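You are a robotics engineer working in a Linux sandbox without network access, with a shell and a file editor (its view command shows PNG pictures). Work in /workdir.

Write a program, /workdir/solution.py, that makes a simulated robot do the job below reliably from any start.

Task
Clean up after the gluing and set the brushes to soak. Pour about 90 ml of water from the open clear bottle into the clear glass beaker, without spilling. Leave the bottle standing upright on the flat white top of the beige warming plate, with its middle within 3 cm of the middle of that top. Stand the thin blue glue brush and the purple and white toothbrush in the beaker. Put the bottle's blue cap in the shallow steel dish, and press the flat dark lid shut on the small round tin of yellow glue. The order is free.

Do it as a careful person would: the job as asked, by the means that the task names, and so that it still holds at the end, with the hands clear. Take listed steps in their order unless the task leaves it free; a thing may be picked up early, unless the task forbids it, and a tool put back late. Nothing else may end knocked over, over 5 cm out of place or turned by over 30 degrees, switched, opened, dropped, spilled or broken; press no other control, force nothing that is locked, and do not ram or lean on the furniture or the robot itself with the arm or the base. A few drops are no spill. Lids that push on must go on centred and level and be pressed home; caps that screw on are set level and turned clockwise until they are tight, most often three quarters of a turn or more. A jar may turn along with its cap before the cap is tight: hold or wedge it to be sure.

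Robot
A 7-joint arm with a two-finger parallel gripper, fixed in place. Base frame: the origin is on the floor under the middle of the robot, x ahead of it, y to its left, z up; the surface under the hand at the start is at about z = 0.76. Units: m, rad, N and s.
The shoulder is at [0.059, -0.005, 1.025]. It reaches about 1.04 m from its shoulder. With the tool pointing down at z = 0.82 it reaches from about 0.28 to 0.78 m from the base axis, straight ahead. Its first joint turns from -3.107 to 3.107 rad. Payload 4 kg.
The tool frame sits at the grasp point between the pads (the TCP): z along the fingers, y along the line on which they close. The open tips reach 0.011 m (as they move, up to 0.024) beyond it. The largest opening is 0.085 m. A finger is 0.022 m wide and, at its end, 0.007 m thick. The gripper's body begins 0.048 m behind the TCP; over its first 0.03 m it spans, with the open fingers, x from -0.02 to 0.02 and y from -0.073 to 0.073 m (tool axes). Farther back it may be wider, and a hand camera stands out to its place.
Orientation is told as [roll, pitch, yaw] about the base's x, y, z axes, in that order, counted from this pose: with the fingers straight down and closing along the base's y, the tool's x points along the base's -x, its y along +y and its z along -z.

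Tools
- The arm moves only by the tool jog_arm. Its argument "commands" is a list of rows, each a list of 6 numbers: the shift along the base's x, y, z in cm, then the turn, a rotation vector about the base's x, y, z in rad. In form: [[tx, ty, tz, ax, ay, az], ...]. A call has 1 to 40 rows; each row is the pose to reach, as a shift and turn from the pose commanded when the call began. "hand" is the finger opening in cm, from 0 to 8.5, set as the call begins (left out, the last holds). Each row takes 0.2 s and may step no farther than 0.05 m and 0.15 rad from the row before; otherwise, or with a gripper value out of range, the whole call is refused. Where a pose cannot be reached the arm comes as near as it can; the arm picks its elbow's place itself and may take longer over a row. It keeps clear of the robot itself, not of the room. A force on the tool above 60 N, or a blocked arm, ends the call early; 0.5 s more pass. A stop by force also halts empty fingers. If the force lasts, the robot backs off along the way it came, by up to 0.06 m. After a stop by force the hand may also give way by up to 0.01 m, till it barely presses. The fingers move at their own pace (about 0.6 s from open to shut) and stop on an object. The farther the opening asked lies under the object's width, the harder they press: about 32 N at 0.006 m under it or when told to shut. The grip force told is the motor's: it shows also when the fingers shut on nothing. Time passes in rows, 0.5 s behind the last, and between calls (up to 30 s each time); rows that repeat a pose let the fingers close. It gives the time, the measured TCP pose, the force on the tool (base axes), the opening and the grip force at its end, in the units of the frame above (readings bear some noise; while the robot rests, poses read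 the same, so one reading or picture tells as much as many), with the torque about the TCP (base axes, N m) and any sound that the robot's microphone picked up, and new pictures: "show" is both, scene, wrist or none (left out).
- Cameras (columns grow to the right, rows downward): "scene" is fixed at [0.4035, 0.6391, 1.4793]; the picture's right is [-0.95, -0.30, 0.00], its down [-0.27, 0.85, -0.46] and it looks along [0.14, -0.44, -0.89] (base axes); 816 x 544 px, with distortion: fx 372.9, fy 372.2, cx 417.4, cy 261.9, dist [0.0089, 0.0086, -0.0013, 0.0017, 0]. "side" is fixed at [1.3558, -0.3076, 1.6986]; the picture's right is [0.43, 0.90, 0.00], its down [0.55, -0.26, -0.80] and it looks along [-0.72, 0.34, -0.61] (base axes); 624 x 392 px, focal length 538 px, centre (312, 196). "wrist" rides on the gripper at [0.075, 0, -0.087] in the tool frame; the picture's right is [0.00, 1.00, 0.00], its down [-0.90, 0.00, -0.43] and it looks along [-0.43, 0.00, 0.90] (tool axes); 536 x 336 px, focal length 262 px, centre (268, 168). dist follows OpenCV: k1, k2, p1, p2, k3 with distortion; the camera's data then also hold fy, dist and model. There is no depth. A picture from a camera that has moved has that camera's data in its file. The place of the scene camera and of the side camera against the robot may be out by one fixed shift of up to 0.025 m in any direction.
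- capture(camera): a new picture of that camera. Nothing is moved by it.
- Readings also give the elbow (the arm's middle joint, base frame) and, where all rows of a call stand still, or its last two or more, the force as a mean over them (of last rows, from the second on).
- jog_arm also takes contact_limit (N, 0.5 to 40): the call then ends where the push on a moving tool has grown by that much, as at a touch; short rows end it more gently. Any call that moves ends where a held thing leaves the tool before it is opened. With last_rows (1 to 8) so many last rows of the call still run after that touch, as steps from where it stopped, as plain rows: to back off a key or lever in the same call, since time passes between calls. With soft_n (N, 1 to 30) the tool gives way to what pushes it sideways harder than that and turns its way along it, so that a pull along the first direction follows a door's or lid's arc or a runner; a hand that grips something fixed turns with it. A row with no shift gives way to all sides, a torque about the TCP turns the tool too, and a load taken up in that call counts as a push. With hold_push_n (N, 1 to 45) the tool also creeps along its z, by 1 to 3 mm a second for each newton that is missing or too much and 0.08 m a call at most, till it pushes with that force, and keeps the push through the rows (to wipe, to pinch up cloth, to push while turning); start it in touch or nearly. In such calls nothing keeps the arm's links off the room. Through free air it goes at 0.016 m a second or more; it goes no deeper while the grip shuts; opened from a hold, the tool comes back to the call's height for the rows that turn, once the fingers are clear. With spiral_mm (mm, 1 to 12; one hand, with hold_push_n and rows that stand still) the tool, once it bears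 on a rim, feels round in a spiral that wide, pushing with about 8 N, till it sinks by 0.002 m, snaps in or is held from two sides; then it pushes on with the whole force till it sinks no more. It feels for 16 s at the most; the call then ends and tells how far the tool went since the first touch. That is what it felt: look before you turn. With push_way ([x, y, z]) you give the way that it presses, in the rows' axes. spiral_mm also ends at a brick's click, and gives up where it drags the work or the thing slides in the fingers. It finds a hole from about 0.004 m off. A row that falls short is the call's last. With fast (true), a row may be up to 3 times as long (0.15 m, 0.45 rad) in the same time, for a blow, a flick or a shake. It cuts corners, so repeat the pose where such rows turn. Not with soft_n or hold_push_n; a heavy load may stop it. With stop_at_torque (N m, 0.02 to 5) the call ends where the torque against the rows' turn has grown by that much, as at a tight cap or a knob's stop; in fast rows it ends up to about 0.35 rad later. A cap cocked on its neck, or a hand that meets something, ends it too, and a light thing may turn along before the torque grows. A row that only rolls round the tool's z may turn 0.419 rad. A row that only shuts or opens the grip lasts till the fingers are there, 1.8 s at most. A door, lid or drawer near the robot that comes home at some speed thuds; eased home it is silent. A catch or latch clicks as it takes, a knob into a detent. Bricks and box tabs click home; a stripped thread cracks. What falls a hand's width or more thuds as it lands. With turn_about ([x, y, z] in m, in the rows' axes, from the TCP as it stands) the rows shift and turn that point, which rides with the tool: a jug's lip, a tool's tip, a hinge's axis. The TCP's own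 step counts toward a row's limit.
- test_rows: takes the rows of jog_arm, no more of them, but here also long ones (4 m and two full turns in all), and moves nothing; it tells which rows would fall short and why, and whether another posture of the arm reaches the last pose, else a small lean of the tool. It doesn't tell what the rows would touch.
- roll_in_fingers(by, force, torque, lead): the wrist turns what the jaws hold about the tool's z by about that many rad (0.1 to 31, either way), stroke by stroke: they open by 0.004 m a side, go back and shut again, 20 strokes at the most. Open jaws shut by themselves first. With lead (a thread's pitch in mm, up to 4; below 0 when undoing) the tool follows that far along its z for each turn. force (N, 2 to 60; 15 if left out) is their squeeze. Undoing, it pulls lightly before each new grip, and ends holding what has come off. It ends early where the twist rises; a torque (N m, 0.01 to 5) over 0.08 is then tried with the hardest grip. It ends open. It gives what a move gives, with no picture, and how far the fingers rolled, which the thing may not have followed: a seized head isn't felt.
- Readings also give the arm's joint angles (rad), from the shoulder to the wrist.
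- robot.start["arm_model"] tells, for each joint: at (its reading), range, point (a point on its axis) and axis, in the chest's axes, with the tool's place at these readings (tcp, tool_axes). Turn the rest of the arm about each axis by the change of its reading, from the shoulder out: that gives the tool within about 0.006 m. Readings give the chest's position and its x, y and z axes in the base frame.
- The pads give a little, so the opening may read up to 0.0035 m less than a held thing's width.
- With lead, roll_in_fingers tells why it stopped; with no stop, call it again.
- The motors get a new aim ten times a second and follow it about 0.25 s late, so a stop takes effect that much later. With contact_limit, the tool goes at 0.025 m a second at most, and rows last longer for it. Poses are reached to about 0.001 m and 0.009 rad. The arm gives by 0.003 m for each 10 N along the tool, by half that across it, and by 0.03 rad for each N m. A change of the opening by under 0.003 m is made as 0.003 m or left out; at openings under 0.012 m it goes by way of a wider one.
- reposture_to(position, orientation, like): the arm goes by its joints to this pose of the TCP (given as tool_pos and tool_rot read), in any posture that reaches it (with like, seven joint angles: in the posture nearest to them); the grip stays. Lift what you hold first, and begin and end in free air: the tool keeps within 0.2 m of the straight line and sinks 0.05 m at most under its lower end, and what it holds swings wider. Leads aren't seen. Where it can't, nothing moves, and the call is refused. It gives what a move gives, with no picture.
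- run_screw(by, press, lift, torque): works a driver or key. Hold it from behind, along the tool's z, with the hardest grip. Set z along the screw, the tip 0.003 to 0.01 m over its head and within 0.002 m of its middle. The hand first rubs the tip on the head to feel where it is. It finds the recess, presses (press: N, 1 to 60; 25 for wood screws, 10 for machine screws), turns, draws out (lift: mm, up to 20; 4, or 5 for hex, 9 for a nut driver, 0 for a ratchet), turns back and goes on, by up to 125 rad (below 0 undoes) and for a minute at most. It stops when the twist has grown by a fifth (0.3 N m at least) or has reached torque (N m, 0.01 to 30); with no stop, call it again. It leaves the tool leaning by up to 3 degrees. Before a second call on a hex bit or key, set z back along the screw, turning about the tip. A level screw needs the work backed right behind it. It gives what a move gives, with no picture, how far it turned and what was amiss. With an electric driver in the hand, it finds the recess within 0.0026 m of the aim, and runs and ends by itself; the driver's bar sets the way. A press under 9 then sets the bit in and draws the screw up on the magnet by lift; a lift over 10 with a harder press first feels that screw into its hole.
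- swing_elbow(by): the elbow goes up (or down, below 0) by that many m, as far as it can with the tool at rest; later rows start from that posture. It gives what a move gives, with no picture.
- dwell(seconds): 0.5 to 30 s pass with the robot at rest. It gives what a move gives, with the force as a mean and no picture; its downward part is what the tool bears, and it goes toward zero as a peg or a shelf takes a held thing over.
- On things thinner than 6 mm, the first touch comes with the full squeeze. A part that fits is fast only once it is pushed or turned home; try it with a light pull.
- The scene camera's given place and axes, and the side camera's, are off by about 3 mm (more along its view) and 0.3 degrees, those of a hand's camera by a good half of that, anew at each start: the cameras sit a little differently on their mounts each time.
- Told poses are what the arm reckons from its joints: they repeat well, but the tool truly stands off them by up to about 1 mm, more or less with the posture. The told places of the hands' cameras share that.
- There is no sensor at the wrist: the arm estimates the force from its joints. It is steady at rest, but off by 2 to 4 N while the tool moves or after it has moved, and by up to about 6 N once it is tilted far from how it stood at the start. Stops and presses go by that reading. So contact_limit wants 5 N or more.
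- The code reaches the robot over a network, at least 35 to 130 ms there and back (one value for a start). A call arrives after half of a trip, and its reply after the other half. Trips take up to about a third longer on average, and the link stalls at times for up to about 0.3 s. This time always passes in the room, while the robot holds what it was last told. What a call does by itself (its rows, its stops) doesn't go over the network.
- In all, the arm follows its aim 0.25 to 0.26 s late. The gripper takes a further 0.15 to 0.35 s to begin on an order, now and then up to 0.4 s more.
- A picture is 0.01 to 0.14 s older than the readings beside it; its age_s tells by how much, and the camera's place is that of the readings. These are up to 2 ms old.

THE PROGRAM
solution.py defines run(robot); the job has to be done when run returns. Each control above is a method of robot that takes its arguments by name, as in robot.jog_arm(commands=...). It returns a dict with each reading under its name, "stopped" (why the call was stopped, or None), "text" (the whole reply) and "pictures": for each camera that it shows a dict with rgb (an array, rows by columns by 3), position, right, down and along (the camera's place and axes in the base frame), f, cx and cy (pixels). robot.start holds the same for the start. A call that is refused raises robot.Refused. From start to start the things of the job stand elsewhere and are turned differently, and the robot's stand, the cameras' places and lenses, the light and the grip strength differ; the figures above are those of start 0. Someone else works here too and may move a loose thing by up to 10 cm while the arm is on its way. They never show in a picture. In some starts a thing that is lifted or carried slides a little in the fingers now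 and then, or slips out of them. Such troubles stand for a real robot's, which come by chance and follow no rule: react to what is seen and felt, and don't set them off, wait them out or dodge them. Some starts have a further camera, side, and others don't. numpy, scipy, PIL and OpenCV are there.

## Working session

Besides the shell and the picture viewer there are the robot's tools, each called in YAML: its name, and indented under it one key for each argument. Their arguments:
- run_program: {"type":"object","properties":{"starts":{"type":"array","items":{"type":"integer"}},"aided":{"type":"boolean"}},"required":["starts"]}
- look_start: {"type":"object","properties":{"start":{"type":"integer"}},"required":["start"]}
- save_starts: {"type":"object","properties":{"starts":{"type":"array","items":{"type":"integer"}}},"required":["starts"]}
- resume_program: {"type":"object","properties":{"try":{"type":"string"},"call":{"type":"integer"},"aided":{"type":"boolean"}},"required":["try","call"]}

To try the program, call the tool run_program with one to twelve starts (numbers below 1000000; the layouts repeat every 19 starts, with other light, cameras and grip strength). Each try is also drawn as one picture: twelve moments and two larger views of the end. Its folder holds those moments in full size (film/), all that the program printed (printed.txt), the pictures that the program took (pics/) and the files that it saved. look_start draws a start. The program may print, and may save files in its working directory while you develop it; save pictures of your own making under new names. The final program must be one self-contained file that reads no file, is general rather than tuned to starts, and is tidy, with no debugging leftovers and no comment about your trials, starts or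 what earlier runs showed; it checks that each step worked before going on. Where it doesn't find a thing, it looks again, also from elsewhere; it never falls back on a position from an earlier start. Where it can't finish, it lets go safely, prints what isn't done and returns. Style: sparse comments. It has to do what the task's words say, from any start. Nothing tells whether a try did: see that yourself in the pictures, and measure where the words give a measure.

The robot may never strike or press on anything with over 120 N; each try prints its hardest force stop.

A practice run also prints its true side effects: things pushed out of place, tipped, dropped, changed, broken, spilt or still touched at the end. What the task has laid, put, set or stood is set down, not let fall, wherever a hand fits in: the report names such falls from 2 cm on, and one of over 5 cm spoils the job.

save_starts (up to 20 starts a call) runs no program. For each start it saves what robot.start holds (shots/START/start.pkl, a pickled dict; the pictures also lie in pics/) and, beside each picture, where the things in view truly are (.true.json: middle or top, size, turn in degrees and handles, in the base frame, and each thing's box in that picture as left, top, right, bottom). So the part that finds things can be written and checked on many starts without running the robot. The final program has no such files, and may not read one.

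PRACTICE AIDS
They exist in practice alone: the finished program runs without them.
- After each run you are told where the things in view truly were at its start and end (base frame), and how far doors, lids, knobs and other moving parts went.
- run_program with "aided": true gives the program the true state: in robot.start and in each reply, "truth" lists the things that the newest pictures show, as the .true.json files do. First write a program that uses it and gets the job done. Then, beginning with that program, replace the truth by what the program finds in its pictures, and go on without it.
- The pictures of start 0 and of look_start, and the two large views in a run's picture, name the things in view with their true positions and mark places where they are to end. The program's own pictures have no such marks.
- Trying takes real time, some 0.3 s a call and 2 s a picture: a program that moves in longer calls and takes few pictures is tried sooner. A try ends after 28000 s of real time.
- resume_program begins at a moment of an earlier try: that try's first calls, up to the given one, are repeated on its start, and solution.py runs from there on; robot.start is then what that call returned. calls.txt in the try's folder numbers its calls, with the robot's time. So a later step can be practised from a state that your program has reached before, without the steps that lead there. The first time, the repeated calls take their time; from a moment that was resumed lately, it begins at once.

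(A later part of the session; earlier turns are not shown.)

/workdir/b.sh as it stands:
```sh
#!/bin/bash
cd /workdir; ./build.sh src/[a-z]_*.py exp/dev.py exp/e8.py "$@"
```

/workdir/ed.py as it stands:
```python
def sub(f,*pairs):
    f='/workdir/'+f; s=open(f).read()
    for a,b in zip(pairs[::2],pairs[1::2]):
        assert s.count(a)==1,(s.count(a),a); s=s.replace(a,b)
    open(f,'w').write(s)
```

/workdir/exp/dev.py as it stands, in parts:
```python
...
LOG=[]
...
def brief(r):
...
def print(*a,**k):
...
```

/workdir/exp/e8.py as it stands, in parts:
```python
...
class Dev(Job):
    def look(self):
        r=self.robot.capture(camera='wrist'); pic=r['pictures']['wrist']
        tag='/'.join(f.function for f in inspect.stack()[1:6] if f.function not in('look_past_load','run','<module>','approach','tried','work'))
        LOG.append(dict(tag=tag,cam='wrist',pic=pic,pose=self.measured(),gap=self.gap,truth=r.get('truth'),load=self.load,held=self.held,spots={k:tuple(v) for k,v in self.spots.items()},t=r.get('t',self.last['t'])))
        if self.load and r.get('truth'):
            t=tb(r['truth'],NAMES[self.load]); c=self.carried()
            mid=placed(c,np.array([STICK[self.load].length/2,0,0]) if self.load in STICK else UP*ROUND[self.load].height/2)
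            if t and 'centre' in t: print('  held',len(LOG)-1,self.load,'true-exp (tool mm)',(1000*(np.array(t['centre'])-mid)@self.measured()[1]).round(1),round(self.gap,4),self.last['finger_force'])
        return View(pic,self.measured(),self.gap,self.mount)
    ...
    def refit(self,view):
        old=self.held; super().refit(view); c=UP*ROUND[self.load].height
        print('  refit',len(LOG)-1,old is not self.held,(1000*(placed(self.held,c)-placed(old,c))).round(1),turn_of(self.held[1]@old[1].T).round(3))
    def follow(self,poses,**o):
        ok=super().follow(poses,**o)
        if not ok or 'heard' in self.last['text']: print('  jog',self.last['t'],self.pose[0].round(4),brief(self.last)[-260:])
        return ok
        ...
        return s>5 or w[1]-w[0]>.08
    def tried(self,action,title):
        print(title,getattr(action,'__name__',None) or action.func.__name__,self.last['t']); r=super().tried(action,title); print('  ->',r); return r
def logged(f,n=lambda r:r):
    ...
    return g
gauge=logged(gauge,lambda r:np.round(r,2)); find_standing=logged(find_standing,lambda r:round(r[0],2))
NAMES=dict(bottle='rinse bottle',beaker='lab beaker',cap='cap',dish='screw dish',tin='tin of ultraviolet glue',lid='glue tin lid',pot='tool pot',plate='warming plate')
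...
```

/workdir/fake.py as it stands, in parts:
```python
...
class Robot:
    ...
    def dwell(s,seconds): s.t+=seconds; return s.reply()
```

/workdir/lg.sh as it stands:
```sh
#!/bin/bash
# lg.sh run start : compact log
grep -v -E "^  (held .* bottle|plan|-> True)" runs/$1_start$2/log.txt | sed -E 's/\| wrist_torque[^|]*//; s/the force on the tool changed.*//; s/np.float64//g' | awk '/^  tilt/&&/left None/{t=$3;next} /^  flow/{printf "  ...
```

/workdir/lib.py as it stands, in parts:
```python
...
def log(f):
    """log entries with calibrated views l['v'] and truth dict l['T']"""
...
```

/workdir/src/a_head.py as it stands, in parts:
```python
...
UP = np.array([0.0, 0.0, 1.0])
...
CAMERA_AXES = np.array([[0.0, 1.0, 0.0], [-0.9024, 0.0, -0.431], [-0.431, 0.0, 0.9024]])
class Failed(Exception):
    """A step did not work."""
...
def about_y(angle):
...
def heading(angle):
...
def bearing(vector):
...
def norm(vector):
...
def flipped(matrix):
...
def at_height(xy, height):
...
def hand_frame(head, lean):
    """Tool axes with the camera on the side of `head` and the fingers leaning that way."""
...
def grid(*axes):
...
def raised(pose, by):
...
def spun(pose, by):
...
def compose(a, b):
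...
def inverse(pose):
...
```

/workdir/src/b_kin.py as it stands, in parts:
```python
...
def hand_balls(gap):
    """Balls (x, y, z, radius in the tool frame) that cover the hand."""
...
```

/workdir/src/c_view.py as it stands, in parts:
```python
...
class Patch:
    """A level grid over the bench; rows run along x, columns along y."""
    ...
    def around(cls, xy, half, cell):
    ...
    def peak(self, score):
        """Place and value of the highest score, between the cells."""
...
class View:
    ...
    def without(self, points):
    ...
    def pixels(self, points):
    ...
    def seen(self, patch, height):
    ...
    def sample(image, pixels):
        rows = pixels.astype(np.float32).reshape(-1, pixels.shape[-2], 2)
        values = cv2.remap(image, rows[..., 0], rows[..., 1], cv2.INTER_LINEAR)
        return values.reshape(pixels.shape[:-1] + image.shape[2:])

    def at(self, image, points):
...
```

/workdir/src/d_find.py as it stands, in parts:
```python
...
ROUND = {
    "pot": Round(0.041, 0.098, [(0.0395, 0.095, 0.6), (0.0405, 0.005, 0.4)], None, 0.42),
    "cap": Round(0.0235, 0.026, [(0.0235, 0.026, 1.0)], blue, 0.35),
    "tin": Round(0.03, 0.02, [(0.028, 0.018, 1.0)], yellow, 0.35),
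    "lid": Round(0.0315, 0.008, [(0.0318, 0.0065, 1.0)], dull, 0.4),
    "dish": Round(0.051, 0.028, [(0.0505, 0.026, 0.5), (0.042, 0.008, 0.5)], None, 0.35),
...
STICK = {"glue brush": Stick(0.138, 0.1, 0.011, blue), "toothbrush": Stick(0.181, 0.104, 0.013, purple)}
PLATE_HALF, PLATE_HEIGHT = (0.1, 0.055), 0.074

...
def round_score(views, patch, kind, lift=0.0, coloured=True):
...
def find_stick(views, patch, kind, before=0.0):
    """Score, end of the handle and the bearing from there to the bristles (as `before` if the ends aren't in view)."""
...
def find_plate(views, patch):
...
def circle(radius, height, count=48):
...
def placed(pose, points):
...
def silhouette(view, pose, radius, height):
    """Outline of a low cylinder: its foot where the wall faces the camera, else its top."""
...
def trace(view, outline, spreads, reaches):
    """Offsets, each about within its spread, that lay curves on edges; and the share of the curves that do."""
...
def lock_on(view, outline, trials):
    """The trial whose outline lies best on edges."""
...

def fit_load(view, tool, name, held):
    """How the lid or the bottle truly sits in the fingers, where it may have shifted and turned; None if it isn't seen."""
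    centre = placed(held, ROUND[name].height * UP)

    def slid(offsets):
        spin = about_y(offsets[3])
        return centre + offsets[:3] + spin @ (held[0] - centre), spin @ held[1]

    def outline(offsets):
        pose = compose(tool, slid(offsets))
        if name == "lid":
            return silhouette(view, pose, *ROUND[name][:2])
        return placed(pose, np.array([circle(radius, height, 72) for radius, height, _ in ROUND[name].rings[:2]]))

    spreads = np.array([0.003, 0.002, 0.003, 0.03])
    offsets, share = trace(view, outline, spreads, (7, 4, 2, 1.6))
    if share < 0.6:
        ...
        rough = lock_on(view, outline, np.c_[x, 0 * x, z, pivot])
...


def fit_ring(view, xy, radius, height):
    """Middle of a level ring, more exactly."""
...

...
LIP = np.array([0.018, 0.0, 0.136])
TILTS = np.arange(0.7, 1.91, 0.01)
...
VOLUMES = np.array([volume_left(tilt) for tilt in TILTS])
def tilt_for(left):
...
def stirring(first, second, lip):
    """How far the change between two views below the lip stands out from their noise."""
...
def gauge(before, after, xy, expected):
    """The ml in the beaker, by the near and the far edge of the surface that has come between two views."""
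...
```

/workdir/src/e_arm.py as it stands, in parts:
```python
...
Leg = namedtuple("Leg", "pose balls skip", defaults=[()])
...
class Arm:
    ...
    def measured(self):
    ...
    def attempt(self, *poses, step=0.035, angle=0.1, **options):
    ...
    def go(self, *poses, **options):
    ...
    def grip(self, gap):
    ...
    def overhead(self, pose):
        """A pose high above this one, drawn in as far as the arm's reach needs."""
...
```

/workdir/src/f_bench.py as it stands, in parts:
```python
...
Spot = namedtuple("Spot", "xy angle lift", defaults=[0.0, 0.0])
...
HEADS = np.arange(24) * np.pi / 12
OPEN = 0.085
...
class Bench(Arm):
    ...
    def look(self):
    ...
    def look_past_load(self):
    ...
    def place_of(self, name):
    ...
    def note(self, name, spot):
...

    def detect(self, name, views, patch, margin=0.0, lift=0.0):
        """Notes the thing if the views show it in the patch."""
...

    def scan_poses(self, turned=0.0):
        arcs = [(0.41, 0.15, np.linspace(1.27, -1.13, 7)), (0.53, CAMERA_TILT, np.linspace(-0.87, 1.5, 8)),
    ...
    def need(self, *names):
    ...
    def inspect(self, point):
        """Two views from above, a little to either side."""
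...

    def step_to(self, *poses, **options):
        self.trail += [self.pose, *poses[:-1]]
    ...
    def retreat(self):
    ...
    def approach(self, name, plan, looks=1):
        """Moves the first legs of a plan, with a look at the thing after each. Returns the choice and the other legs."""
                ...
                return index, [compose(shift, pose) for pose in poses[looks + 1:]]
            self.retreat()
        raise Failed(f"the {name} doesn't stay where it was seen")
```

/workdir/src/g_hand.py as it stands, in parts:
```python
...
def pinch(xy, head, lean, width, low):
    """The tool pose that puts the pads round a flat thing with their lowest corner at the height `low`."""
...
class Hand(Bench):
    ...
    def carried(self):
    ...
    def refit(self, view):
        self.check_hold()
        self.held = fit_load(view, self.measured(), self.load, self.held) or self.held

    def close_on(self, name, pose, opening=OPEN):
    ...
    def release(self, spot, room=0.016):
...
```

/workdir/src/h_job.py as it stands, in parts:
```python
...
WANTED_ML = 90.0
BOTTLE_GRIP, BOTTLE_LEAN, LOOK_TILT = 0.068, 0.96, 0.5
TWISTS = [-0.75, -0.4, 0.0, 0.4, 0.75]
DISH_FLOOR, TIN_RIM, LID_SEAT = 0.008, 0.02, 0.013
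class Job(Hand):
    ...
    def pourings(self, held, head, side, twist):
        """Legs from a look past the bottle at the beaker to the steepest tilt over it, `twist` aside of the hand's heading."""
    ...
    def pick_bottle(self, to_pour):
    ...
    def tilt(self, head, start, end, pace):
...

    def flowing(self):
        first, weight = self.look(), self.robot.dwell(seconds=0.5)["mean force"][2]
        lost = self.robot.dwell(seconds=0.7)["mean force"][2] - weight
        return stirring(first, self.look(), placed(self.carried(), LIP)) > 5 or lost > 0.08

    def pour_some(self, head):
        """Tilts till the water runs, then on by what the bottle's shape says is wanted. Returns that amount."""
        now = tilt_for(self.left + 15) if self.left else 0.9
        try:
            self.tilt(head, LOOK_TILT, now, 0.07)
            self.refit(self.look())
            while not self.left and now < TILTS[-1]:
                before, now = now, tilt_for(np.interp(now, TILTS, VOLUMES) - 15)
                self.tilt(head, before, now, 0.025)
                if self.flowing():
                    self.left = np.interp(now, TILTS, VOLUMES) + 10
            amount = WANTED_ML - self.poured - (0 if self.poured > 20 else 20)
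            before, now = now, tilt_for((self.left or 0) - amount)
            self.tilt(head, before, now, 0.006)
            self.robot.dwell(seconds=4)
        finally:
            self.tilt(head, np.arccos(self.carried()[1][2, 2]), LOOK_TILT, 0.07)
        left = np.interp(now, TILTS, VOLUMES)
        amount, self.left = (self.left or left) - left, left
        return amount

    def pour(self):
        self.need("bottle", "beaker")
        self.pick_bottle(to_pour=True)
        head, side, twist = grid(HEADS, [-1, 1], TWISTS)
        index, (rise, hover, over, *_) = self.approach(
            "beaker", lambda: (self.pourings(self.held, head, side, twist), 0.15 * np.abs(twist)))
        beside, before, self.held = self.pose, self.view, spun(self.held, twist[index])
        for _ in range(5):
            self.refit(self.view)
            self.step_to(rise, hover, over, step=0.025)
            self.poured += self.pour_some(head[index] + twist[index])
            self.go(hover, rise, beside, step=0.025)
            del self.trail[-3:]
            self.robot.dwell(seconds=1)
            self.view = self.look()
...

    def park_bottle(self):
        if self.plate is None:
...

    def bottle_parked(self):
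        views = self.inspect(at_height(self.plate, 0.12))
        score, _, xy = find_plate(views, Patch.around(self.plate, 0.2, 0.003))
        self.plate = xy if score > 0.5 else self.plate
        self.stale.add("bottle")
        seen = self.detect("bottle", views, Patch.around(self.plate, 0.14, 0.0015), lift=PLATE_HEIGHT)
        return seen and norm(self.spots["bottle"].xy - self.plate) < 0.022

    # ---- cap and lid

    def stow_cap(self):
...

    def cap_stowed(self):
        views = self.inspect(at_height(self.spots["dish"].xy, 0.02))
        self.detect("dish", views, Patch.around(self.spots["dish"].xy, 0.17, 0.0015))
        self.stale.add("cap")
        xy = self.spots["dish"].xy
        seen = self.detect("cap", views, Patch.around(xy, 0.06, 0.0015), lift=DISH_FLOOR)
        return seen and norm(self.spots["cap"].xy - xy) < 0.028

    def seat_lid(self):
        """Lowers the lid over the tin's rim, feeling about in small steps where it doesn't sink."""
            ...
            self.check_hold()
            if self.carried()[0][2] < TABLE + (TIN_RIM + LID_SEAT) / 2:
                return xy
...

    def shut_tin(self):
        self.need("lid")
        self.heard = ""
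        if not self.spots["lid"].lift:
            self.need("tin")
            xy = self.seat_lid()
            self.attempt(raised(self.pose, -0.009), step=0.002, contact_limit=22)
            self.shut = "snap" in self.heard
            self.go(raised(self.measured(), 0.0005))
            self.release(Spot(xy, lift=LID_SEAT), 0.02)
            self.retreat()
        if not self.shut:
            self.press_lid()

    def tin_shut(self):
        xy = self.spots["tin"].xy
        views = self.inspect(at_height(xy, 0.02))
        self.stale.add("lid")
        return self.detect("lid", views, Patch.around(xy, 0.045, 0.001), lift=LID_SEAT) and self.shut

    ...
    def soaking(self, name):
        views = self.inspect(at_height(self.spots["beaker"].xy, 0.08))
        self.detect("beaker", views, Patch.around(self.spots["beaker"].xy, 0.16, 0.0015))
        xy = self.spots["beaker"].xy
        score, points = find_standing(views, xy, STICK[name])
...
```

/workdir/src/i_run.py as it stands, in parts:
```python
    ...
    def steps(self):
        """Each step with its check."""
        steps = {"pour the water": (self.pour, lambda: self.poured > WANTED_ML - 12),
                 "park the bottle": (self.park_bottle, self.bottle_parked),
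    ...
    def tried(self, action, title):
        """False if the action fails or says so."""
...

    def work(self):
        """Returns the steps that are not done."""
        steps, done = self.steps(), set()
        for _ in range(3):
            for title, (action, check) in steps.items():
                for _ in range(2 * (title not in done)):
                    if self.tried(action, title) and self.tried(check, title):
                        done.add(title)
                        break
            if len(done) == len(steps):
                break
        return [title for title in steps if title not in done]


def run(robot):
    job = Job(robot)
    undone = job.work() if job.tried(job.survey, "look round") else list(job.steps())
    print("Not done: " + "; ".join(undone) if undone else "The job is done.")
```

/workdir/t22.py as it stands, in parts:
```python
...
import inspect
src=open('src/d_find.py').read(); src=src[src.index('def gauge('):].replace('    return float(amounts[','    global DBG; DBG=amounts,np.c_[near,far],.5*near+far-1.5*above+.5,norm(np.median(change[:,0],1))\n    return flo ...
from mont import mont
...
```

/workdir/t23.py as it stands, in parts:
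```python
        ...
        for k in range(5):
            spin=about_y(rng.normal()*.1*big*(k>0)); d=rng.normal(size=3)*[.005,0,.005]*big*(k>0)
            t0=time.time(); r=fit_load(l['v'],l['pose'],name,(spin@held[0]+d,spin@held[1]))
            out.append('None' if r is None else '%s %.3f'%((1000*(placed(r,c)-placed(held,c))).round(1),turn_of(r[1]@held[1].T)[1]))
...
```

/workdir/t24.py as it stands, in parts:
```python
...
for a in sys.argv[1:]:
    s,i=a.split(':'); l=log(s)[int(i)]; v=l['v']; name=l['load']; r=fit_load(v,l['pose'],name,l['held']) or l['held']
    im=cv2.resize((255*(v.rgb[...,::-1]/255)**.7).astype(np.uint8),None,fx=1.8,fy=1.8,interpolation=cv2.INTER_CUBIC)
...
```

View /workdir/v/s.jpg

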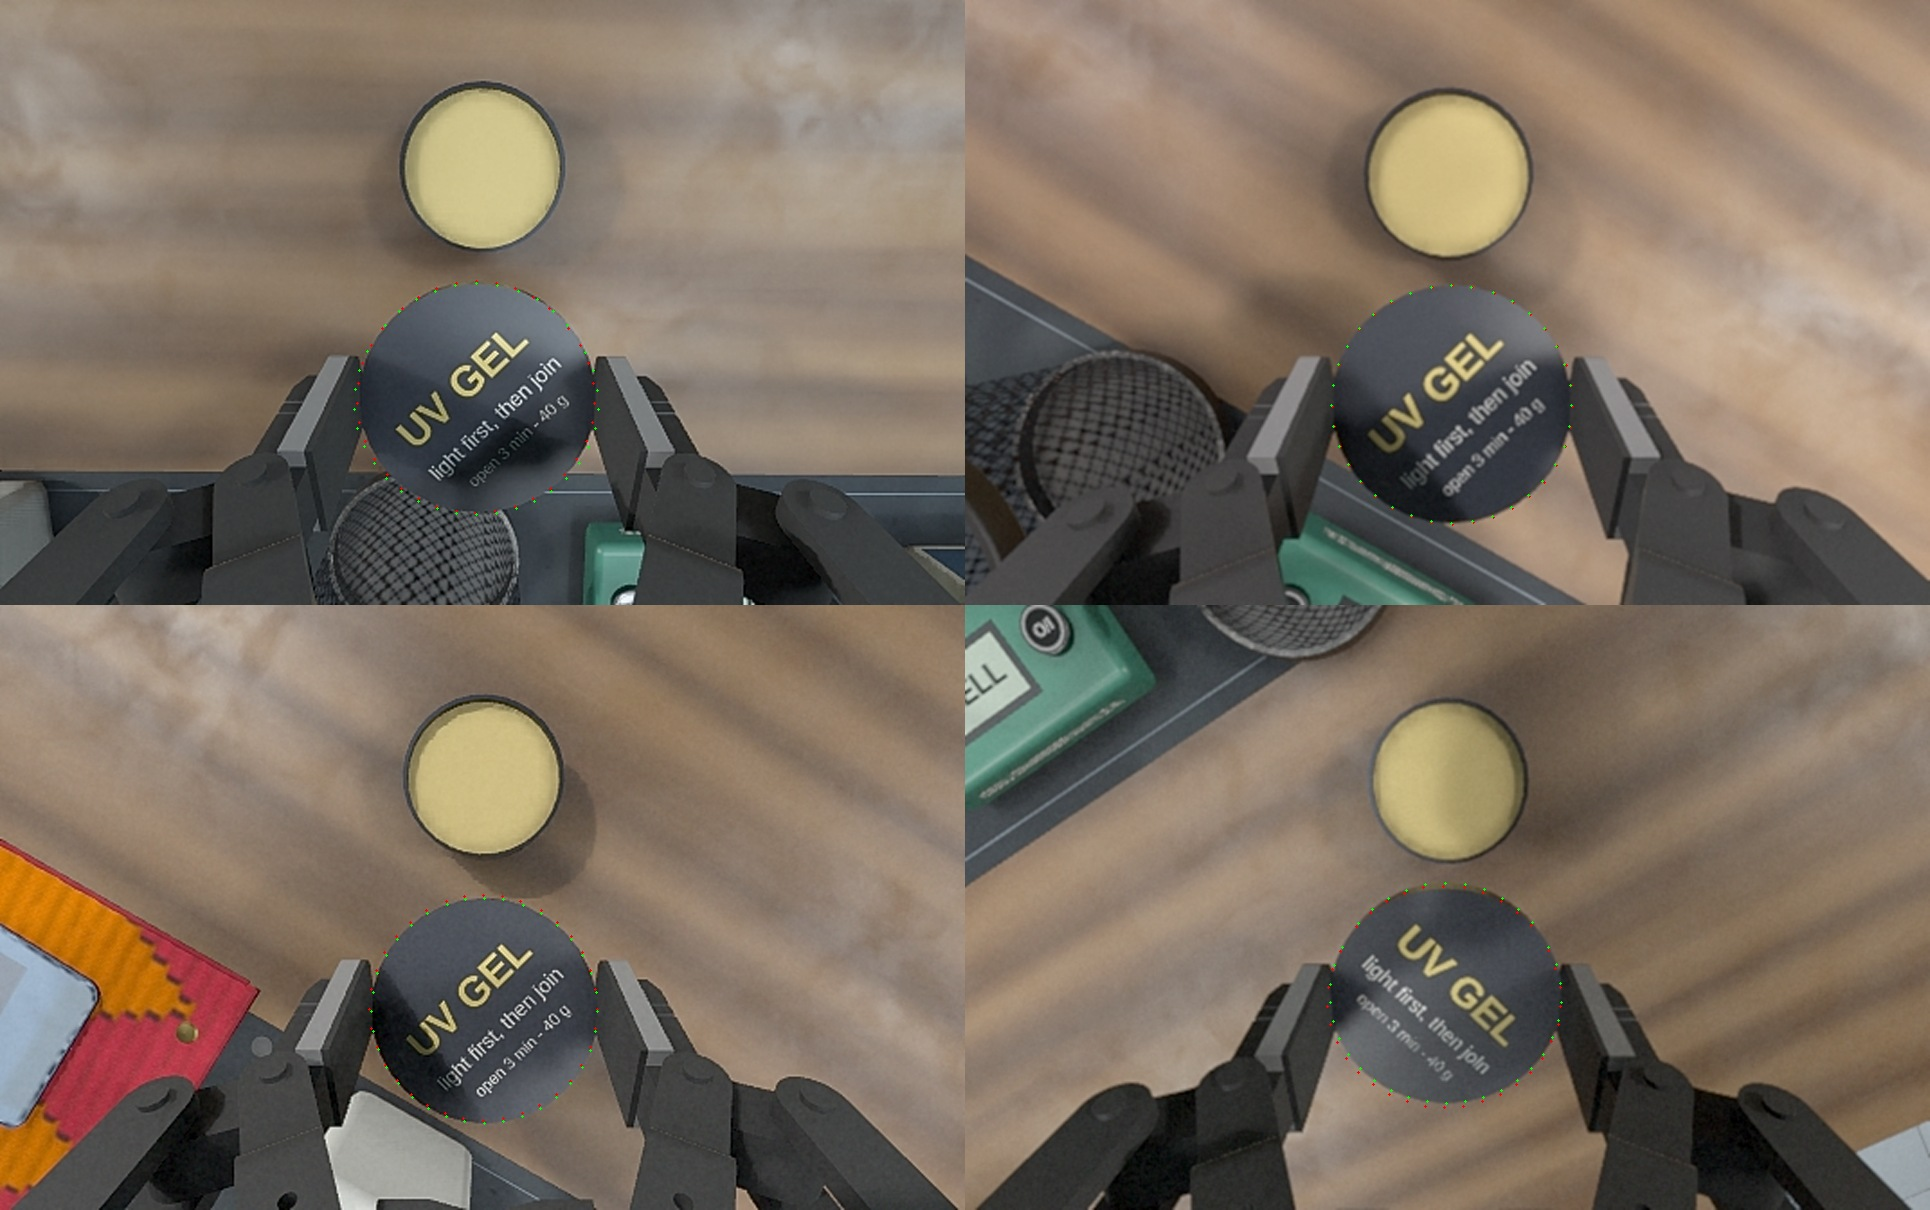

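```bash
cd /workdir && python3 - <<'E'
s=open('src/d_find.py').read(); i=s.index('def fit_load('); k=s.index('def fit_ring(')
s=s[:i]+'''def fit_lid(view, tool, held):
    """How the lid truly sits in the fingers; None if it isn't seen."""
    def outline(offsets):
        return silhouette(view, compose(tool, (held[0] + offsets, held[1])), *ROUND["lid"][:2])

    shifts = np.stack(grid(np.linspace(-0.02, 0.02, 21), [0.0], np.linspace(-0.014, 0.014, 15)), -1)
    fits = []
    for rough in np.zeros(3), lock_on(view, outline, shifts):
        more, share = trace(view, lambda o: outline(rough + o), np.array([0.003, 0.001, 0.002]), (6, 4, 2, 1.6))
        fits.append((share - 5 * norm(rough + more), rough + more))
    merit, offsets = max(fits, key=lambda f: f[0])
    return (held[0] + offsets, held[1]) if merit > 0.4 else None


def fit_bottle(view, tool, held):
    """How the bottle truly sits in the fingers, by the dark ring of its mouth; None if that isn't seen."""
    mouth = placed(held, ROUND["bottle"].height * UP)
    grey = np.log(cv2.GaussianBlur(view.rgb.mean(-1), (0, 0), 1.0) + 10)

    def rings(offsets, radii):
        points = np.concatenate([circle(radius, 0.0) for radius in radii]) @ flipped(about_y(offsets[..., 3]) @ held[1])
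        points = placed(tool, points + (mouth + offsets[..., :3] @ CAMERA_AXES)[..., None, :])
        return points.reshape(offsets.shape[:-1] + (len(radii), -1, 3))

    def darkness(trials, margin):
        levels = view.at(grey, rings(trials, np.add.outer(MOUTH, [-margin, margin]).ravel()))
        return np.tanh((levels[:, [0, 3]] - levels[:, [1, 2]]) / 0.15).mean((1, 2))

    cell = np.array([0.001, 0.001, 0.003, 0.1])
    trials = cell * np.stack(grid(*[np.arange(-n, n + 1) for n in (1, 16, 6, 3)]), -1)
    trials = trials[np.argsort(-darkness(trials, 0.0008))[:8]]
    for scale, margin in (0.4, 0.0005), (0.15, 0.0003):
        trials = (trials[:, None] + scale * cell * np.stack(grid(*[np.arange(-2, 3)] * 4), -1)).reshape(-1, 4)
        trials = trials[np.argsort(-darkness(trials, margin))[:3]]
    more, _ = trace(view, lambda o: rings(trials[0] + o, MOUTH), np.array([0.001, 0.001, 0.002, 0.05]), (2.4, 1.6))
    offsets, spin = trials[0] + more, about_y(trials[0, 3] + more[3])
    if darkness(offsets[None], 0.0005)[0] < 0.45:
        return None
    return mouth + offsets[:3] @ CAMERA_AXES + spin @ (held[0] - mouth), spin @ held[1]


'''+s[k:]
s=s.replace('PLATE_HALF, PLATE_HEIGHT =','MOUTH = (0.0155, 0.0184)\nPLATE_HALF, PLATE_HEIGHT =')
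open('src/d_find.py','w').write(s)
from ed import sub
sub('src/g_hand.py','''        self.held = fit_load(view, self.measured(), self.load, self.held) or self.held
''','''        fit = fit_lid if self.load == "lid" else fit_bottle
        self.held = fit(view, self.measured(), self.held) or self.held
''')
sub('t23.py',"fit_load(l['v'],l['pose'],name,","(fit_lid if name=='lid' else fit_bottle)(l['v'],l['pose'],","rng.normal()*.1*big*(k>0)","rng.normal()*.08*big*(k>0)*(name!='lid')")
sub('t24.py',"fit_load(v,l['pose'],name,","(fit_lid if name=='lid' else fit_bottle)(v,l['pose'],")
E
sed -i 's/    if darkness(offsets\[None\], 0.0005)\[0\] < 0.45:/    if (dk := darkness(offsets[None], 0.0005)[0]) < 0.45 or print(round(dk,2),end=" "):/' src/d_find.py; time python3 t23.py bottle .7 95 96 102 107; sed -i 's/    if (dk := .*/    if darkness(offsets[None], 0.0005)[0] < 0.45:/' src/d_find.py;  python3 t23.py lid 1 95 96 102 107
```

```text
95 64 [0.8 0.6 0.7] | [ 0.5  0.3 -2.1] 0.000 [-0.  -0.3 -1. ] 0.000 [ 0.4  0.2 -1.8] 0.000 [-0.   0.1 -0.6] 0.000 [ 0.6  0.4 -2.1] 0.000
96 65 [ 0.8 -0.7  0.1] | [-0.1 -0.2  0.4] 0.000 [-0.  -0.2  0.4] 0.000 [-0.  -0.2  0.3] 0.000 [-0.  -0.2  0.4] 0.000 [-0.1 -0.2  0.4] 0.000
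96 67 [-0.1 -1.   0.1] | [-0.3  0.4  0.5] 0.000 [-0.2  0.4  0.5] 0.000 [-0.3  0.4  0.5] 0.000 [-0.3  0.4  0.5] 0.000 [-0.3  0.4  0.5] 0.000
96 157 [ 0.1 -0.6  0.4] | [-0.3 -0.1  0.5] 0.000 [-0.3 -0.1  0.5] 0.000 [-0.3 -0.1  0.5] 0.000 [-0.3 -0.1  0.5] 0.000 [-0.3 -0.1  0.5] 0.000
96 159 [ 1.4 -0.3  1. ] | [0.6 0.  0.6] 0.000 [0.6 0.  0.7] 0.000 [0.6 0.  0.6] 0.000 [0.6 0.  0.7] 0.000 [0.6 0.  0.6] 0.000
96 265 [ 0.2 -0.9  0.8] | [-0.2 -0.1  0.7] 0.000 [-0.2 -0.1  0.7] 0.000 [-0.2 -0.1  0.7] 0.000 [-0.2 -0.1  0.7] 0.000 [-0.2 -0.1  0.7] 0.000
96 267 [ 0.  -0.1  1.2] | [-0.2  0.1  0.7] 0.000 [-0.2  0.1  0.7] 0.000 [-0.2  0.2  0.7] 0.000 [-0.2  0.2  0.7] 0.000 [-0.2  0.2  0.7] 0.000
102 62 [-0.1  0.1 -0.7] | [-1.   0.3  0. ] 0.000 [-1.   0.3  0. ] 0.000 [-1.   0.3  0. ] 0.000 [-1.   0.3  0. ] 0.000 [-1.   0.3  0. ] 0.000
107 64 [ 1.5 -0.2 -0. ] | [0.4 0.4 1.2] 0.000 [0.5 0.4 0.9] 0.000 [0.5 0.4 1.1] 0.000 [0.4 0.4 1.2] 0.000 [0.4 0.4 1.2] 0.000Traceback (most recent call last):
  File "/workdir/t23.py", line 10, in <module>
    t0=time.time(); r=(fit_lid if name=='lid' else fit_bottle)(l['v'],l['pose'],(spin@held[0]+d,spin@held[1]))
                      ~~~~~~~~~~~~~~~~~~~~~~~~~~~~~~~~~~~~~~~~^^^^^^^^^^^^^^^^^^^^^^^^^^^^^^^^^^^^^^^^^^^^^^^^
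  File "/workdir/src/d_find.py", line 325, in fit_bottle
    trials = trials[np.argsort(-darkness(trials, 0.0008))[:8]]
                                ~~~~~~~~^^^^^^^^^^^^^^^^
  File "/workdir/src/d_find.py", line 320, in darkness
    levels = view.at(grey, rings(trials, np.add.outer(MOUTH, [-margin, margin]).ravel()))
  File "/workdir/src/c_view.py", line 74, in at
    return self.sample(image, self.pixels(points))
           ~~~~~~~~~~~^^^^^^^^^^^^^^^^^^^^^^^^^^^^
  File "/workdir/src/c_view.py", line 70, in sample
    values = cv2.remap(image, rows[..., 0], rows[..., 1], cv2.INTER_LINEAR)
cv2.error: OpenCV(4.12.0) /io/opencv/modules/imgproc/src/imgwarp.cpp:1713: error: (-215:Assertion failed) dst.cols < SHRT_MAX && dst.rows < SHRT_MAX && src.cols < SHRT_MAX && src.rows < SHRT_MAX in function 'remap'


real	0m1.252s
user	0m1.110s
sys	0m0.301s
```

```bash
cd /workdir && python3 - <<'E'
from ed import sub
sub('src/c_view.py','.reshape(-1, pixels.shape[-2], 2)\n','.reshape(len(pixels) if pixels.ndim > 2 else 1, -1, 2)\n')
E
sed -i 's/    if darkness(offsets\[None\], 0.0005)\[0\] < 0.45:/    if (dk := darkness(offsets[None], 0.0005)[0]) < 0.45 or print(round(dk,2),end=" "):/' src/d_find.py; time python3 t23.py bottle .7 95 96 102 107; sed -i 's/    if (dk := .*/    if darkness(offsets[None], 0.0005)[0] < 0.45:/' src/d_find.py
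```

```text
0.73 0.73 0.73 0.73 0.72 95 22 [-0.3  0.3 -0.6] | [-0.2  0.9 -0.6] -0.003 [-0.2  0.9 -0.6] -0.003 [-0.2  0.9 -0.6] -0.003 [-0.2  0.9 -0.6] -0.004 [-0.2  0.9 -0.6] -0.003
0.95 0.95 0.95 0.95 0.95 95 23 [-0.6  0.7  0.3] | [ 0.1  0.8 -0.4] 0.004 [ 0.1  0.8 -0.4] 0.004 [ 0.1  0.8 -0.4] 0.004 [ 0.1  0.8 -0.4] 0.004 [ 0.1  0.8 -0.4] 0.004
0.74 0.75 0.74 0.75 0.74 95 24 [-0.6 -0.4  0. ] | [ 0.2  0.8 -0.3] -0.005 [ 0.1  0.8 -0.3] -0.004 [ 0.1  0.8 -0.3] -0.005 [ 0.1  0.8 -0.3] -0.005 [ 0.1  0.8 -0.3] -0.004
0.88 0.88 0.88 0.88 0.88 95 53 [ 0.4  0.9 -0.7] | [ 0.6  1.  -0.8] 0.004 [ 0.6  1.  -0.8] 0.005 [ 0.6  1.  -0.8] 0.005 [ 0.6  1.  -0.8] 0.005 [ 0.6  1.  -0.8] 0.004
0.79 0.79 0.79 0.78 0.78 95 54 [-0.3  0.7  0.5] | [ 0.6  1.1 -0.4] -0.001 [ 0.6  1.1 -0.4] -0.001 [ 0.6  1.1 -0.4] -0.001 [ 0.6  1.1 -0.4] -0.000 [ 0.6  1.1 -0.4] -0.001
0.8 0.8 0.8 0.8 0.8 95 55 [-0.2  0.5 -1.3] | [ 0.4  0.8 -1. ] 0.003 [ 0.4  0.8 -1. ] 0.003 [ 0.4  0.8 -1. ] 0.004 [ 0.4  0.8 -1. ] 0.003 [ 0.4  0.8 -1. ] 0.003
0.88 0.88 0.88 0.88 0.88 96 22 [-0.   0.1 -0. ] | [-0.5  0.3 -1.7] 0.001 [-0.5  0.3 -1.7] 0.001 [-0.5  0.3 -1.7] 0.001 [-0.5  0.3 -1.7] 0.001 [-0.5  0.3 -1.7] 0.001
0.88 0.88 0.88 0.88 0.88 96 23 [-0.5  0.3 -0.9] | [-0.9  0.4 -1.5] 0.002 [-0.9  0.4 -1.5] 0.001 [-0.9  0.4 -1.4] 0.002 [-0.9  0.4 -1.4] 0.002 [-0.9  0.4 -1.4] 0.002
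0.73 0.73 0.73 0.73 0.73 96 24 [-0.5  0.4 -0.8] | [-0.6  0.2 -2. ] 0.007 [-0.6  0.2 -2. ] 0.007 [-0.6  0.2 -2. ] 0.006 [-0.6  0.2 -2. ] 0.006 [-0.6  0.2 -2. ] 0.006
0.73 0.73 0.73 0.73 0.73 96 43 [-0.5 -0.  -0.9] | [-0.7  0.6 -1.4] 0.004 [-0.7  0.6 -1.4] 0.004 [-0.7  0.6 -1.4] 0.005 [-0.7  0.6 -1.4] 0.005 [-0.7  0.6 -1.4] 0.005
0.81 0.81 0.8 0.8 0.81 96 44 [-0.3 -0.2 -0.8] | [-0.6  0.2 -1.8] 0.004 [-0.6  0.2 -1.8] 0.004 [-0.6  0.2 -1.8] 0.005 [-0.6  0.2 -1.8] 0.005 [-0.6  0.2 -1.8] 0.005
0.79 0.8 0.79 0.79 0.79 96 45 [-0.3  0.6 -0.9] | [-0.4  0.4 -2. ] 0.004 [-0.4  0.4 -1.9] 0.006 [-0.4  0.4 -2. ] 0.004 [-0.4  0.4 -2. ] 0.004 [-0.4  0.4 -2. ] 0.005
1.0 1.0 1.0 1.0 1.0 102 22 [ 1.  -0.1  1. ] | [ 0.5 -0.2  0.7] -0.003 [ 0.5 -0.2  0.7] -0.003 [ 0.5 -0.2  0.7] -0.003 [ 0.5 -0.2  0.7] -0.003 [ 0.5 -0.2  0.7] -0.003
0.86 0.86 0.86 0.86 0.86 102 23 [ 0.7 -0.5  1.3] | [ 0.5 -0.4  0.9] -0.002 [ 0.5 -0.4  0.9] -0.002 [ 0.5 -0.4  0.9] -0.002 [ 0.5 -0.4  0.9] -0.003 [ 0.5 -0.4  0.9] -0.002
0.94 0.94 0.94 0.94 0.94 102 24 [1.  0.1 1.6] | [ 0.8 -0.   1.2] -0.000 [ 0.9 -0.1  1.2] -0.001 [ 0.8 -0.1  1.2] -0.000 [ 0.8 -0.1  1.2] 0.000 [ 0.8 -0.1  1.2] -0.000
0.83 0.83 0.83 0.83 0.83 102 51 [ 1.2 -0.4  0.9] | [ 0.6 -0.4  0.7] -0.001 [ 0.6 -0.4  0.7] -0.000 [ 0.6 -0.4  0.7] -0.001 [ 0.6 -0.4  0.7] -0.001 [ 0.6 -0.4  0.7] -0.001
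0.91 0.91 0.91 0.91 0.91 102 52 [ 1.  -0.   1.7] | [ 1.1 -0.5  0.7] -0.004 [ 1.1 -0.5  0.6] -0.005 [ 1.1 -0.5  0.6] -0.006 [ 1.1 -0.5  0.7] -0.005 [ 1.1 -0.5  0.7] -0.005
0.73 0.73 0.73 0.73 0.73 102 53 [ 1.5 -0.5  1.1] | [ 0.8 -0.3  0.9] -0.001 [ 0.8 -0.3  0.9] -0.001 [ 0.8 -0.3  0.9] -0.001 [ 0.8 -0.3  0.9] -0.001 [ 0.8 -0.3  0.9] -0.002
0.89 0.89 0.89 0.89 0.89 107 22 [1.4 0.5 2.1] | [0.9 0.4 2.4] -0.005 [0.9 0.3 2.3] -0.006 [0.9 0.3 2.4] -0.005 [0.9 0.3 2.3] -0.006 [0.9 0.4 2.4] -0.005
0.74 0.75 0.75 0.75 0.74 107 23 [2.2 0.4 2.6] | [1.5 0.4 2.2] 0.000 [1.5 0.4 2.2] 0.000 [1.5 0.4 2.2] -0.000 [1.5 0.4 2.2] -0.001 [1.5 0.4 2.2] 0.000
0.79 0.79 0.79 0.79 0.79 107 24 [1.5 0.7 2.9] | [1.5 0.6 2.6] -0.001 [1.5 0.6 2.6] -0.000 [1.5 0.6 2.6] -0.000 [1.5 0.6 2.6] -0.000 [1.5 0.6 2.6] -0.001
0.69 0.68 0.68 0.69 0.69 107 53 [1.1 0.1 2.2] | [1.4 0.3 2.1] 0.001 [1.4 0.3 2.1] 0.002 [1.5 0.3 2.1] 0.001 [1.4 0.3 2.1] 0.001 [1.4 0.3 2.1] 0.001
0.8 0.8 0.8 0.8 0.8 107 54 [1.4 0.1 2.1] | [1.4 0.3 2.3] 0.003 [1.4 0.3 2.3] 0.003 [1.4 0.3 2.3] 0.003 [1.4 0.3 2.3] 0.003 [1.4 0.3 2.3] 0.002
0.69 0.69 0.69 0.69 0.69 107 55 [1.4 0.4 2.6] | [1.5 0.5 2.3] 0.004 [1.5 0.5 2.4] 0.005 [1.5 0.5 2.4] 0.005 [1.5 0.5 2.3] 0.005 [1.5 0.5 2.4] 0.004
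real	0m24.487s
user	0m22.422s
sys	0m1.925s
```

```bash
cd /workdir && ./lg.sh 012 107 400 | sed -n 33,46p; grep -A3 -B3 "snap" runs/012_start95/printed.txt | head; sed -n '/^1[89][0-9] /p;/^20[0-9] /p' runs/012_start95/calls.txt | tr '\n' ';'; grep -rh snap runs/011*/log.txt | cut -c1-300
```

```text
shut the tin shut_tin 289.4
  detect 63 lid 1 True [0.4486 0.1894] moved 1 err [-1.4 -0.6]
  held 64 lid true-exp (tool mm) [ 1.5 -0.2 -0. ] 0.0631 37.2
  detect 64 tin 1 True [0.6602 0.193 ] moved 4 err [ 1.2 -1. ]
  refit 64 True [-1.9 -0.3  4.6] [-0.     0.002  0.   ]
  jog 326.7 [0.6606 0.193  0.8008] .7 | force: [-0.9, -1.8, -0.1] | finger_gap: 0.0631 | finger_force: 36.6 | stopped in row 9: 
  detect 65 lid 1 True [0.6574 0.1953] moved 4 err [-1.6  1.3]
  jog 360.4 [0.6574 0.1953 0.7856] t: 360.4 | force: [-9.2, -1.8, 27.4] | finger_gap: 0.0 | finger_force: 26.3 | heard: snap
shut the tin tin_shut 363.9
  detect 67 lid 2 True [0.6578 0.1941] moved 1 err [-2.2  0.1]
stand the glue brush in the beaker soak 369.4
  detect 68 glue brush 1 True [0.5438 0.2948] moved 1 err [-2.2  0.8]
  held 69 glue brush true-exp (tool mm) [ 2.7 -0.3  0.8] 0.0121 36.5
  detect 69 beaker 1 True [0.254  0.3494] moved 3 err [-0.   4.4]
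180 296.8 s reposture_to;181 299.0 s jog_arm;182 299.2 s capture;183 301.0 s jog_arm;184 304.4 s jog_arm;185 306.7 s jog_arm;186 307.9 s jog_arm;187 310.1 s jog_arm;188 314.4 s reposture_to;189 316.6 s jog_arm;190 316.7 s capture;191 318.1 s jog_arm;192 319.3 s jog_arm;193 320.3 s jog_arm;194 321.3 s jog_arm;195 323.7 s jog_arm;196 325.5 s jog_arm;197 326.6 s jog_arm;198 328.8 s jog_arm;199 330.0 s jog_arm;200 331.2 s jog_arm;201 333.4 s jog_arm;202 335.2 s jog_arm;203 338.9 s reposture_to;204 341.1 s jog_arm;205 341.2 s capture;206 343.9 s jog_arm;207 345.3 s jog_arm;208 349.8 s jog_arm;209 351.2 s jog_arm;  jog 137.5 [0.8548 0.1796 0.7801] orque: [0.0, 0.17, 0.5] | finger_gap: 0.0619 | finger_force: 23.0 | the tool went since the first touch: [-0.0001, 0.0034, -0.0208] | heard: snap | stopped in row 5: it sank and bears again, or is held from two sides; the commanded pose is now the measured one
  jog 153.3 [0.7101 0.1001 0.7882] ue: [-0.08, -0.04, 0.1] | finger_gap: 0.0632 | finger_force: 41.1 | the tool went since the first touch: [-0.0045, 0.0055, -0.0013] | heard: snap | stopped in row 5: it sank and bears again, or is held from two sides; the commanded pose is now the measured one
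  jog 140.4 [0.7146 0.3427 0.796 ] ue: [-0.11, 0.0, -0.04] | finger_gap: 0.0632 | finger_force: 36.4 | the tool went since the first touch: [-0.0051, 0.0071, -0.0062] | heard: snap | stopped in row 5: it sank and bears again, or is held from two sides; the commanded pose is now the measured one
  jog 134.1 [0.642  0.5152 0.7969] ue: [-0.2, -0.1, -0.09] | finger_gap: 0.0633 | finger_force: 39.8 | the tool went since the first touch: [-0.0002, 0.0018, -0.0061] | heard: snap | stopped in row 5: it sank and bears again, or is held from two sides; the commanded pose is now the measured one
```

```bash
cd /workdir && python3 - <<'E'
from ed import sub
import re
def cut(f,a,b,new):
    s=open('/workdir/'+f).read(); i=s.index(a); k=s.index(b,i) if b else len(s); open('/workdir/'+f,'w').write(s[:i]+new+s[k:])
open('ed.py','a').write('''
def cut(f,a,b,new):
    """replace from marker a up to (not including) marker b"""
    s=open('/workdir/'+f).read(); assert s.count(a)==1,a; i=s.index(a); k=s.index(b,i) if b else len(s); open('/workdir/'+f,'w').write(s[:i]+new+s[k:])
''')
cut('src/f_bench.py','    def detect(','    def scan_poses','''    def lying(self, name):
        """True if the thing is known to be on the bench itself."""
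        return name in self.spots and name not in self.stale and not self.spots[name].lift

    def best_round(self, name, views, patch, lift):
        """Place and score of a round thing, away from the others and rather where it was before."""
        kind, places = ROUND[name], patch.places()
        others = [other for other in ROUND if other not in (name, self.load) and self.lying(other) and not lift]
        for other in others if len(views) < 3 else ():
            radius, height = ROUND[other][:2]
            views = [v.without(placed(self.place_of(other), np.r_[circle(radius, 0.0), circle(radius, height)])) for v in views]
        score = round_score(views, patch, kind, lift)
        for other in others:
            score[norm(places - self.spots[other].xy) < ROUND[other].radius + 0.6 * kind.radius] = 0
        near = patch.peak(score * (norm(places - self.spots[name].xy) < 0.012)) if name in self.spots else (None, -1)
        return near if near[1] > 0.75 * score.max() else patch.peak(score)

    def detect(self, name, views, patch, margin=0.0, lift=0.0):
        """Notes the thing if the views show it in the patch."""
        if name in STICK:
            score, xy, angle = find_stick(views, patch, STICK[name], self.spots.get(name, Spot(None)).angle)
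            least = 0.28
        else:
            (xy, score), angle, least = self.best_round(name, views, patch, lift), 0.0, ROUND[name].least
        if score > least + margin:
            self.note(name, Spot(xy, angle, lift))
        else:
            self.stale.add(name)
        return score > least + margin

    def confirm(self, name):
        """Takes one look at the place where the thing should be, and around it."""
        xy, angle, lift = self.spots[name]
        views = [self.look_past_load()]
        if name in STICK:
            return self.detect(name, views, Patch.around(xy + STICK[name].handle / 2 * heading(angle)[:2], 0.17, 0.002), 0.05)
        return self.detect(name, views, Patch.around(xy, ROUND[name].radius + 0.13, 0.001), 0.05, lift)

''')
sub('src/f_bench.py','''    def step_to(''','''    def revisit(self, name, height):
        """Two views of a vessel, wherever it stands by now."""
        for _ in range(3):
            self.need(name)
            xy = self.spots[name].xy
            views = self.inspect(at_height(xy, height))
            if self.detect(name, views, Patch.around(xy, 0.17, 0.0015)) and norm(self.spots[name].xy - xy) < 0.012:
                return views
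            self.stale.add(name)
        raise Failed(f"the {name} doesn't stay where it was seen")

    def step_to(''','''            self.retreat()
        raise Failed''','''            self.retreat()
        self.stale.add(name)
        raise Failed''')
cut('src/h_job.py','    def flowing(','    def park_bottle','''    def flowing(self):
        first = self.look()
        self.robot.dwell(seconds=1)
        second = self.look()
        self.refit(second)
        return stirring(first, second, placed(self.carried(), LIP)) > 9

    def pour_some(self, head):
        """Tilts till the water runs, then on by what the bottle's shape says is wanted. Returns that amount."""
        now = tilt_for(self.left + 15) if self.left else 1.0
        try:
            self.tilt(head, LOOK_TILT, now, 0.07)
            self.refit(self.look())
            while not self.left and now < TILTS[-1]:
                before, now = now, tilt_for(np.interp(now, TILTS, VOLUMES) - 15)
                self.tilt(head, before, now, 0.025)
                if self.flowing():
                    self.left = np.interp(now, TILTS, VOLUMES) + 7
            before, now = now, tilt_for((self.left or 0) - (WANTED_ML - self.poured - (5 if self.poured > 30 else 18)))
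            self.tilt(head, before, now, 0.006)
            self.robot.dwell(seconds=4)
        finally:
            self.tilt(head, np.arccos(self.carried()[1][2, 2]), LOOK_TILT, 0.07)
        left = np.interp(now, TILTS, VOLUMES)
        amount, self.left = (self.left or left) - left, left
        return amount

    def pour(self):
        if self.standing:
            raise Failed("a brush stands in the way")
        if not self.load:
            self.need("bottle", "beaker")
            self.pick_bottle(to_pour=True)
        head, side, twist = grid(HEADS, [-1, 1], TWISTS)
        self.held = spun(self.held, -bearing(self.held[1][1, :2]) - np.pi / 2)
        index, (rise, hover, over, *_) = self.approach(
            "beaker", lambda: (self.pourings(self.held, head, side, twist), 0.15 * np.abs(twist)))
        beside, before, self.held = self.pose, self.view, spun(self.held, twist[index])
        for _ in range(5):
            self.refit(self.view)
            self.step_to(rise, hover, over, step=0.025)
            expected = self.poured + self.pour_some(head[index] + twist[index])
            self.go(hover, rise, beside, step=0.025)
            del self.trail[-3:]
            self.robot.dwell(seconds=1)
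            self.view = self.look()
            self.poured = gauge(before, self.view, self.spots["beaker"].xy, expected) or self.poured
            if self.poured > WANTED_ML - 7 or self.left == VOLUMES[-1]:
                break
            self.left = self.left if self.poured else None
        self.retreat()

''')
cut('src/h_job.py','    def bottle_parked(','    # ---- cap and lid','''    def bottle_parked(self):
        if self.load or self.plate is None or self.lying("bottle"):
            return False
        views = self.inspect(at_height(self.plate, 0.12))
        score, _, xy = find_plate(views, Patch.around(self.plate, 0.2, 0.003))
        self.plate = xy if score > 0.5 else self.plate
        seen = self.detect("bottle", views, Patch.around(self.plate, 0.14, 0.0015), 0.1, PLATE_HEIGHT)
        return seen and norm(self.spots["bottle"].xy - self.plate) < 0.022

''')
cut('src/h_job.py','    def cap_stowed(','    def seat_lid','''    def cap_stowed(self):
        if self.lying("cap"):
            return False
        views = self.revisit("dish", 0.02)
        return self.detect("cap", views, Patch.around(self.spots["dish"].xy, 0.055, 0.0015), lift=DISH_FLOOR)

''')
sub('src/h_job.py','(TIN_RIM + LID_SEAT) / 2:','TIN_RIM - 0.0027:','''        views = self.inspect(at_height(self.spots["beaker"].xy, 0.08))
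        self.detect("beaker", views, Patch.around(self.spots["beaker"].xy, 0.16, 0.0015))
''','''        if self.lying(name):
            return False
        views = self.revisit("beaker", 0.08)
''','''        xy = self.spots["tin"].xy
        views = self.inspect(at_height(xy, 0.02))
        self.stale.add("lid")
''','''        if self.lying("lid") or "tin" not in self.spots:
            return False
        xy = self.spots["tin"].xy
        views = self.inspect(at_height(xy, 0.02))
''')
cut('src/i_run.py','    def work(','def run(robot)','''    def work(self):
        """Goes through the steps till all are found done in one round. Returns those that are not."""
        for tries in (3, 2, 1, 0):
            undone = []
            for title, (action, check) in self.steps().items():
                if not self.tried(check, title):
                    undone.append(title)
                    for _ in range(tries):
                        self.tried(action, title)
                        if self.tried(check, title):
                            break
            if not undone:
                break
        return undone


''')
E
python3 - <<'E'
exec(open('/workdir/fake.py').read())
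held = compose(inverse((BOTTLE_GRIP * UP, hand_frame(0.0, BOTTLE_LEAN))), (np.zeros(3), np.eye(3)))
print(held[1].round(2)); 
for t in (0,.4,-.75):
    h=spun(held,t); print(bearing(h[1][1,:2]))
E
```

```text
[[ 0.57  0.    0.82]
 [ 0.   -1.    0.  ]
 [ 0.82  0.   -0.57]]
-1.5707963267948966
-1.9707963267948967
-0.8207963267948966
```

```bash
cd /workdir && python3 - <<'E'
from ed import sub,cut
sub('src/h_job.py','''        if not self.load:
            self.need("bottle", "beaker")
            self.pick_bottle(to_pour=True)
''','''        self.need("bottle", "beaker")
        self.pick_bottle(to_pour=True)
''','''        self.held = spun(self.held, -bearing(self.held[1][1, :2]) - np.pi / 2)
''','','''if self.poured else None
        self.retreat()
''','''if self.poured else None
        self.retreat()
        if not self.enough_poured():
            raise Failed("too little water has come out")

    def enough_poured(self):
        return self.poured > WANTED_ML - 12
''')
sub('src/i_run.py','lambda: self.poured > WANTED_ML - 12','self.enough_poured')
cut('src/h_job.py','    def shut_tin(','    def tin_shut','''    def shut_tin(self):
        self.need("lid", "tin")
        self.heard = ""
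        xy = self.seat_lid()
        self.attempt(raised(self.pose, -0.009), step=0.002, contact_limit=22)
        self.shut = "snap" in self.heard
        self.go(raised(self.measured(), 0.0005))
        self.release(Spot(xy, lift=LID_SEAT), 0.02)
        self.retreat()
        if not self.shut:
            self.press_lid()

''')
cut('exp/e8.py','    def flowing(','    def tried(','')
sub('exp/e8.py',"gauge=logged(","stirring=logged(stirring,lambda r:round(r,1)); mount_error=logged(mount_error,lambda r:(1000*r@CAMERA_AXES.T).round(1)); gauge=logged(",
"if not ok or 'heard' in self.last['text']: print('  jog',self.last['t'],self.pose[0].round(4),brief(self.last)[-260:])",
"if not ok or 'heard' in self.last['text'] or 'contact_limit' in o and self.load: print('  jog',self.last['t'],'to',poses[-1][0].round(4),'at',self.last['tool_pos'],'load z',self.load and self.carried()[0][2].round(4),'F',self.last['force'],self.gap,self.last['finger_force'],(self.last['stopped'] or '')[:60],self.last['text'].partition('heard')[2][:30].split('\\n')[0])",
"        print('  refit',len(LOG)-1,","        if old is self.held or self.load=='lid' or norm(placed(self.held,c)-placed(old,c))>.0015: print('  refit',len(LOG)-1,",
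"if t and 'centre' in t: print('  held'","if t and 'centre' in t and (self.load!='bottle' or norm(np.array(t['centre'])-mid)>.003): print('  held'")
E
cat > exp/r2.py <<'E'
class Dev2(Dev):
    def steps(self): return {k:v for k,v in super().steps().items() if 'tin' in k}
    def press_lid(self):
        head, lean = grid(HEADS, [0.0, 0.2, 0.4, 0.6])
        def plan():
            top = pinch(self.spots["lid"].xy, head, lean, 0.0, LID_SEAT + ROUND["lid"].height)
            return [Leg(pose, hand_balls(0.05), ["lid", "tin"]) for pose in (self.overhead(top), raised(top, 0.06), top)], lean
        self.grip(OPEN)
        i, (top,) = self.approach("lid", plan)
        self.grip(0.0)
        self.step_to(raised(top, 0.014), step=0.02); print('top',top[0],lean[i])
        for d in np.arange(.006,-.0161,-.002):
            self.follow([raised(top,d)]*4); print(round(d,3),(1000*(self.measured()[0]-top[0])).round(1),self.last['force'],self.gap,self.last['finger_force'],self.heard)
        self.look(); self.shut=True
        self.retreat()
    def shut_tin(self):
        self.need("lid", "tin")
        self.heard = ""
        xy = self.seat_lid(); top=self.pose; print('lean',np.arccos(-top[1][2,2]))
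        if self.last['finger_force']>30:
          for d in np.arange(0,-.0121,-.0015):
            self.follow([raised(top,d)]*4); print(round(d,4),(1000*(self.measured()[0]-top[0])).round(1),self.last['force'],self.gap,self.last['finger_force'],self.heard)
        self.go(raised(self.measured(), 0.0005))
        self.release(Spot(xy, lift=LID_SEAT), 0.02)
        self.retreat(); self.heard=''
        self.press_lid()
Job=Dev2
E
./b.sh exp/r2.py
```

```text
built
```

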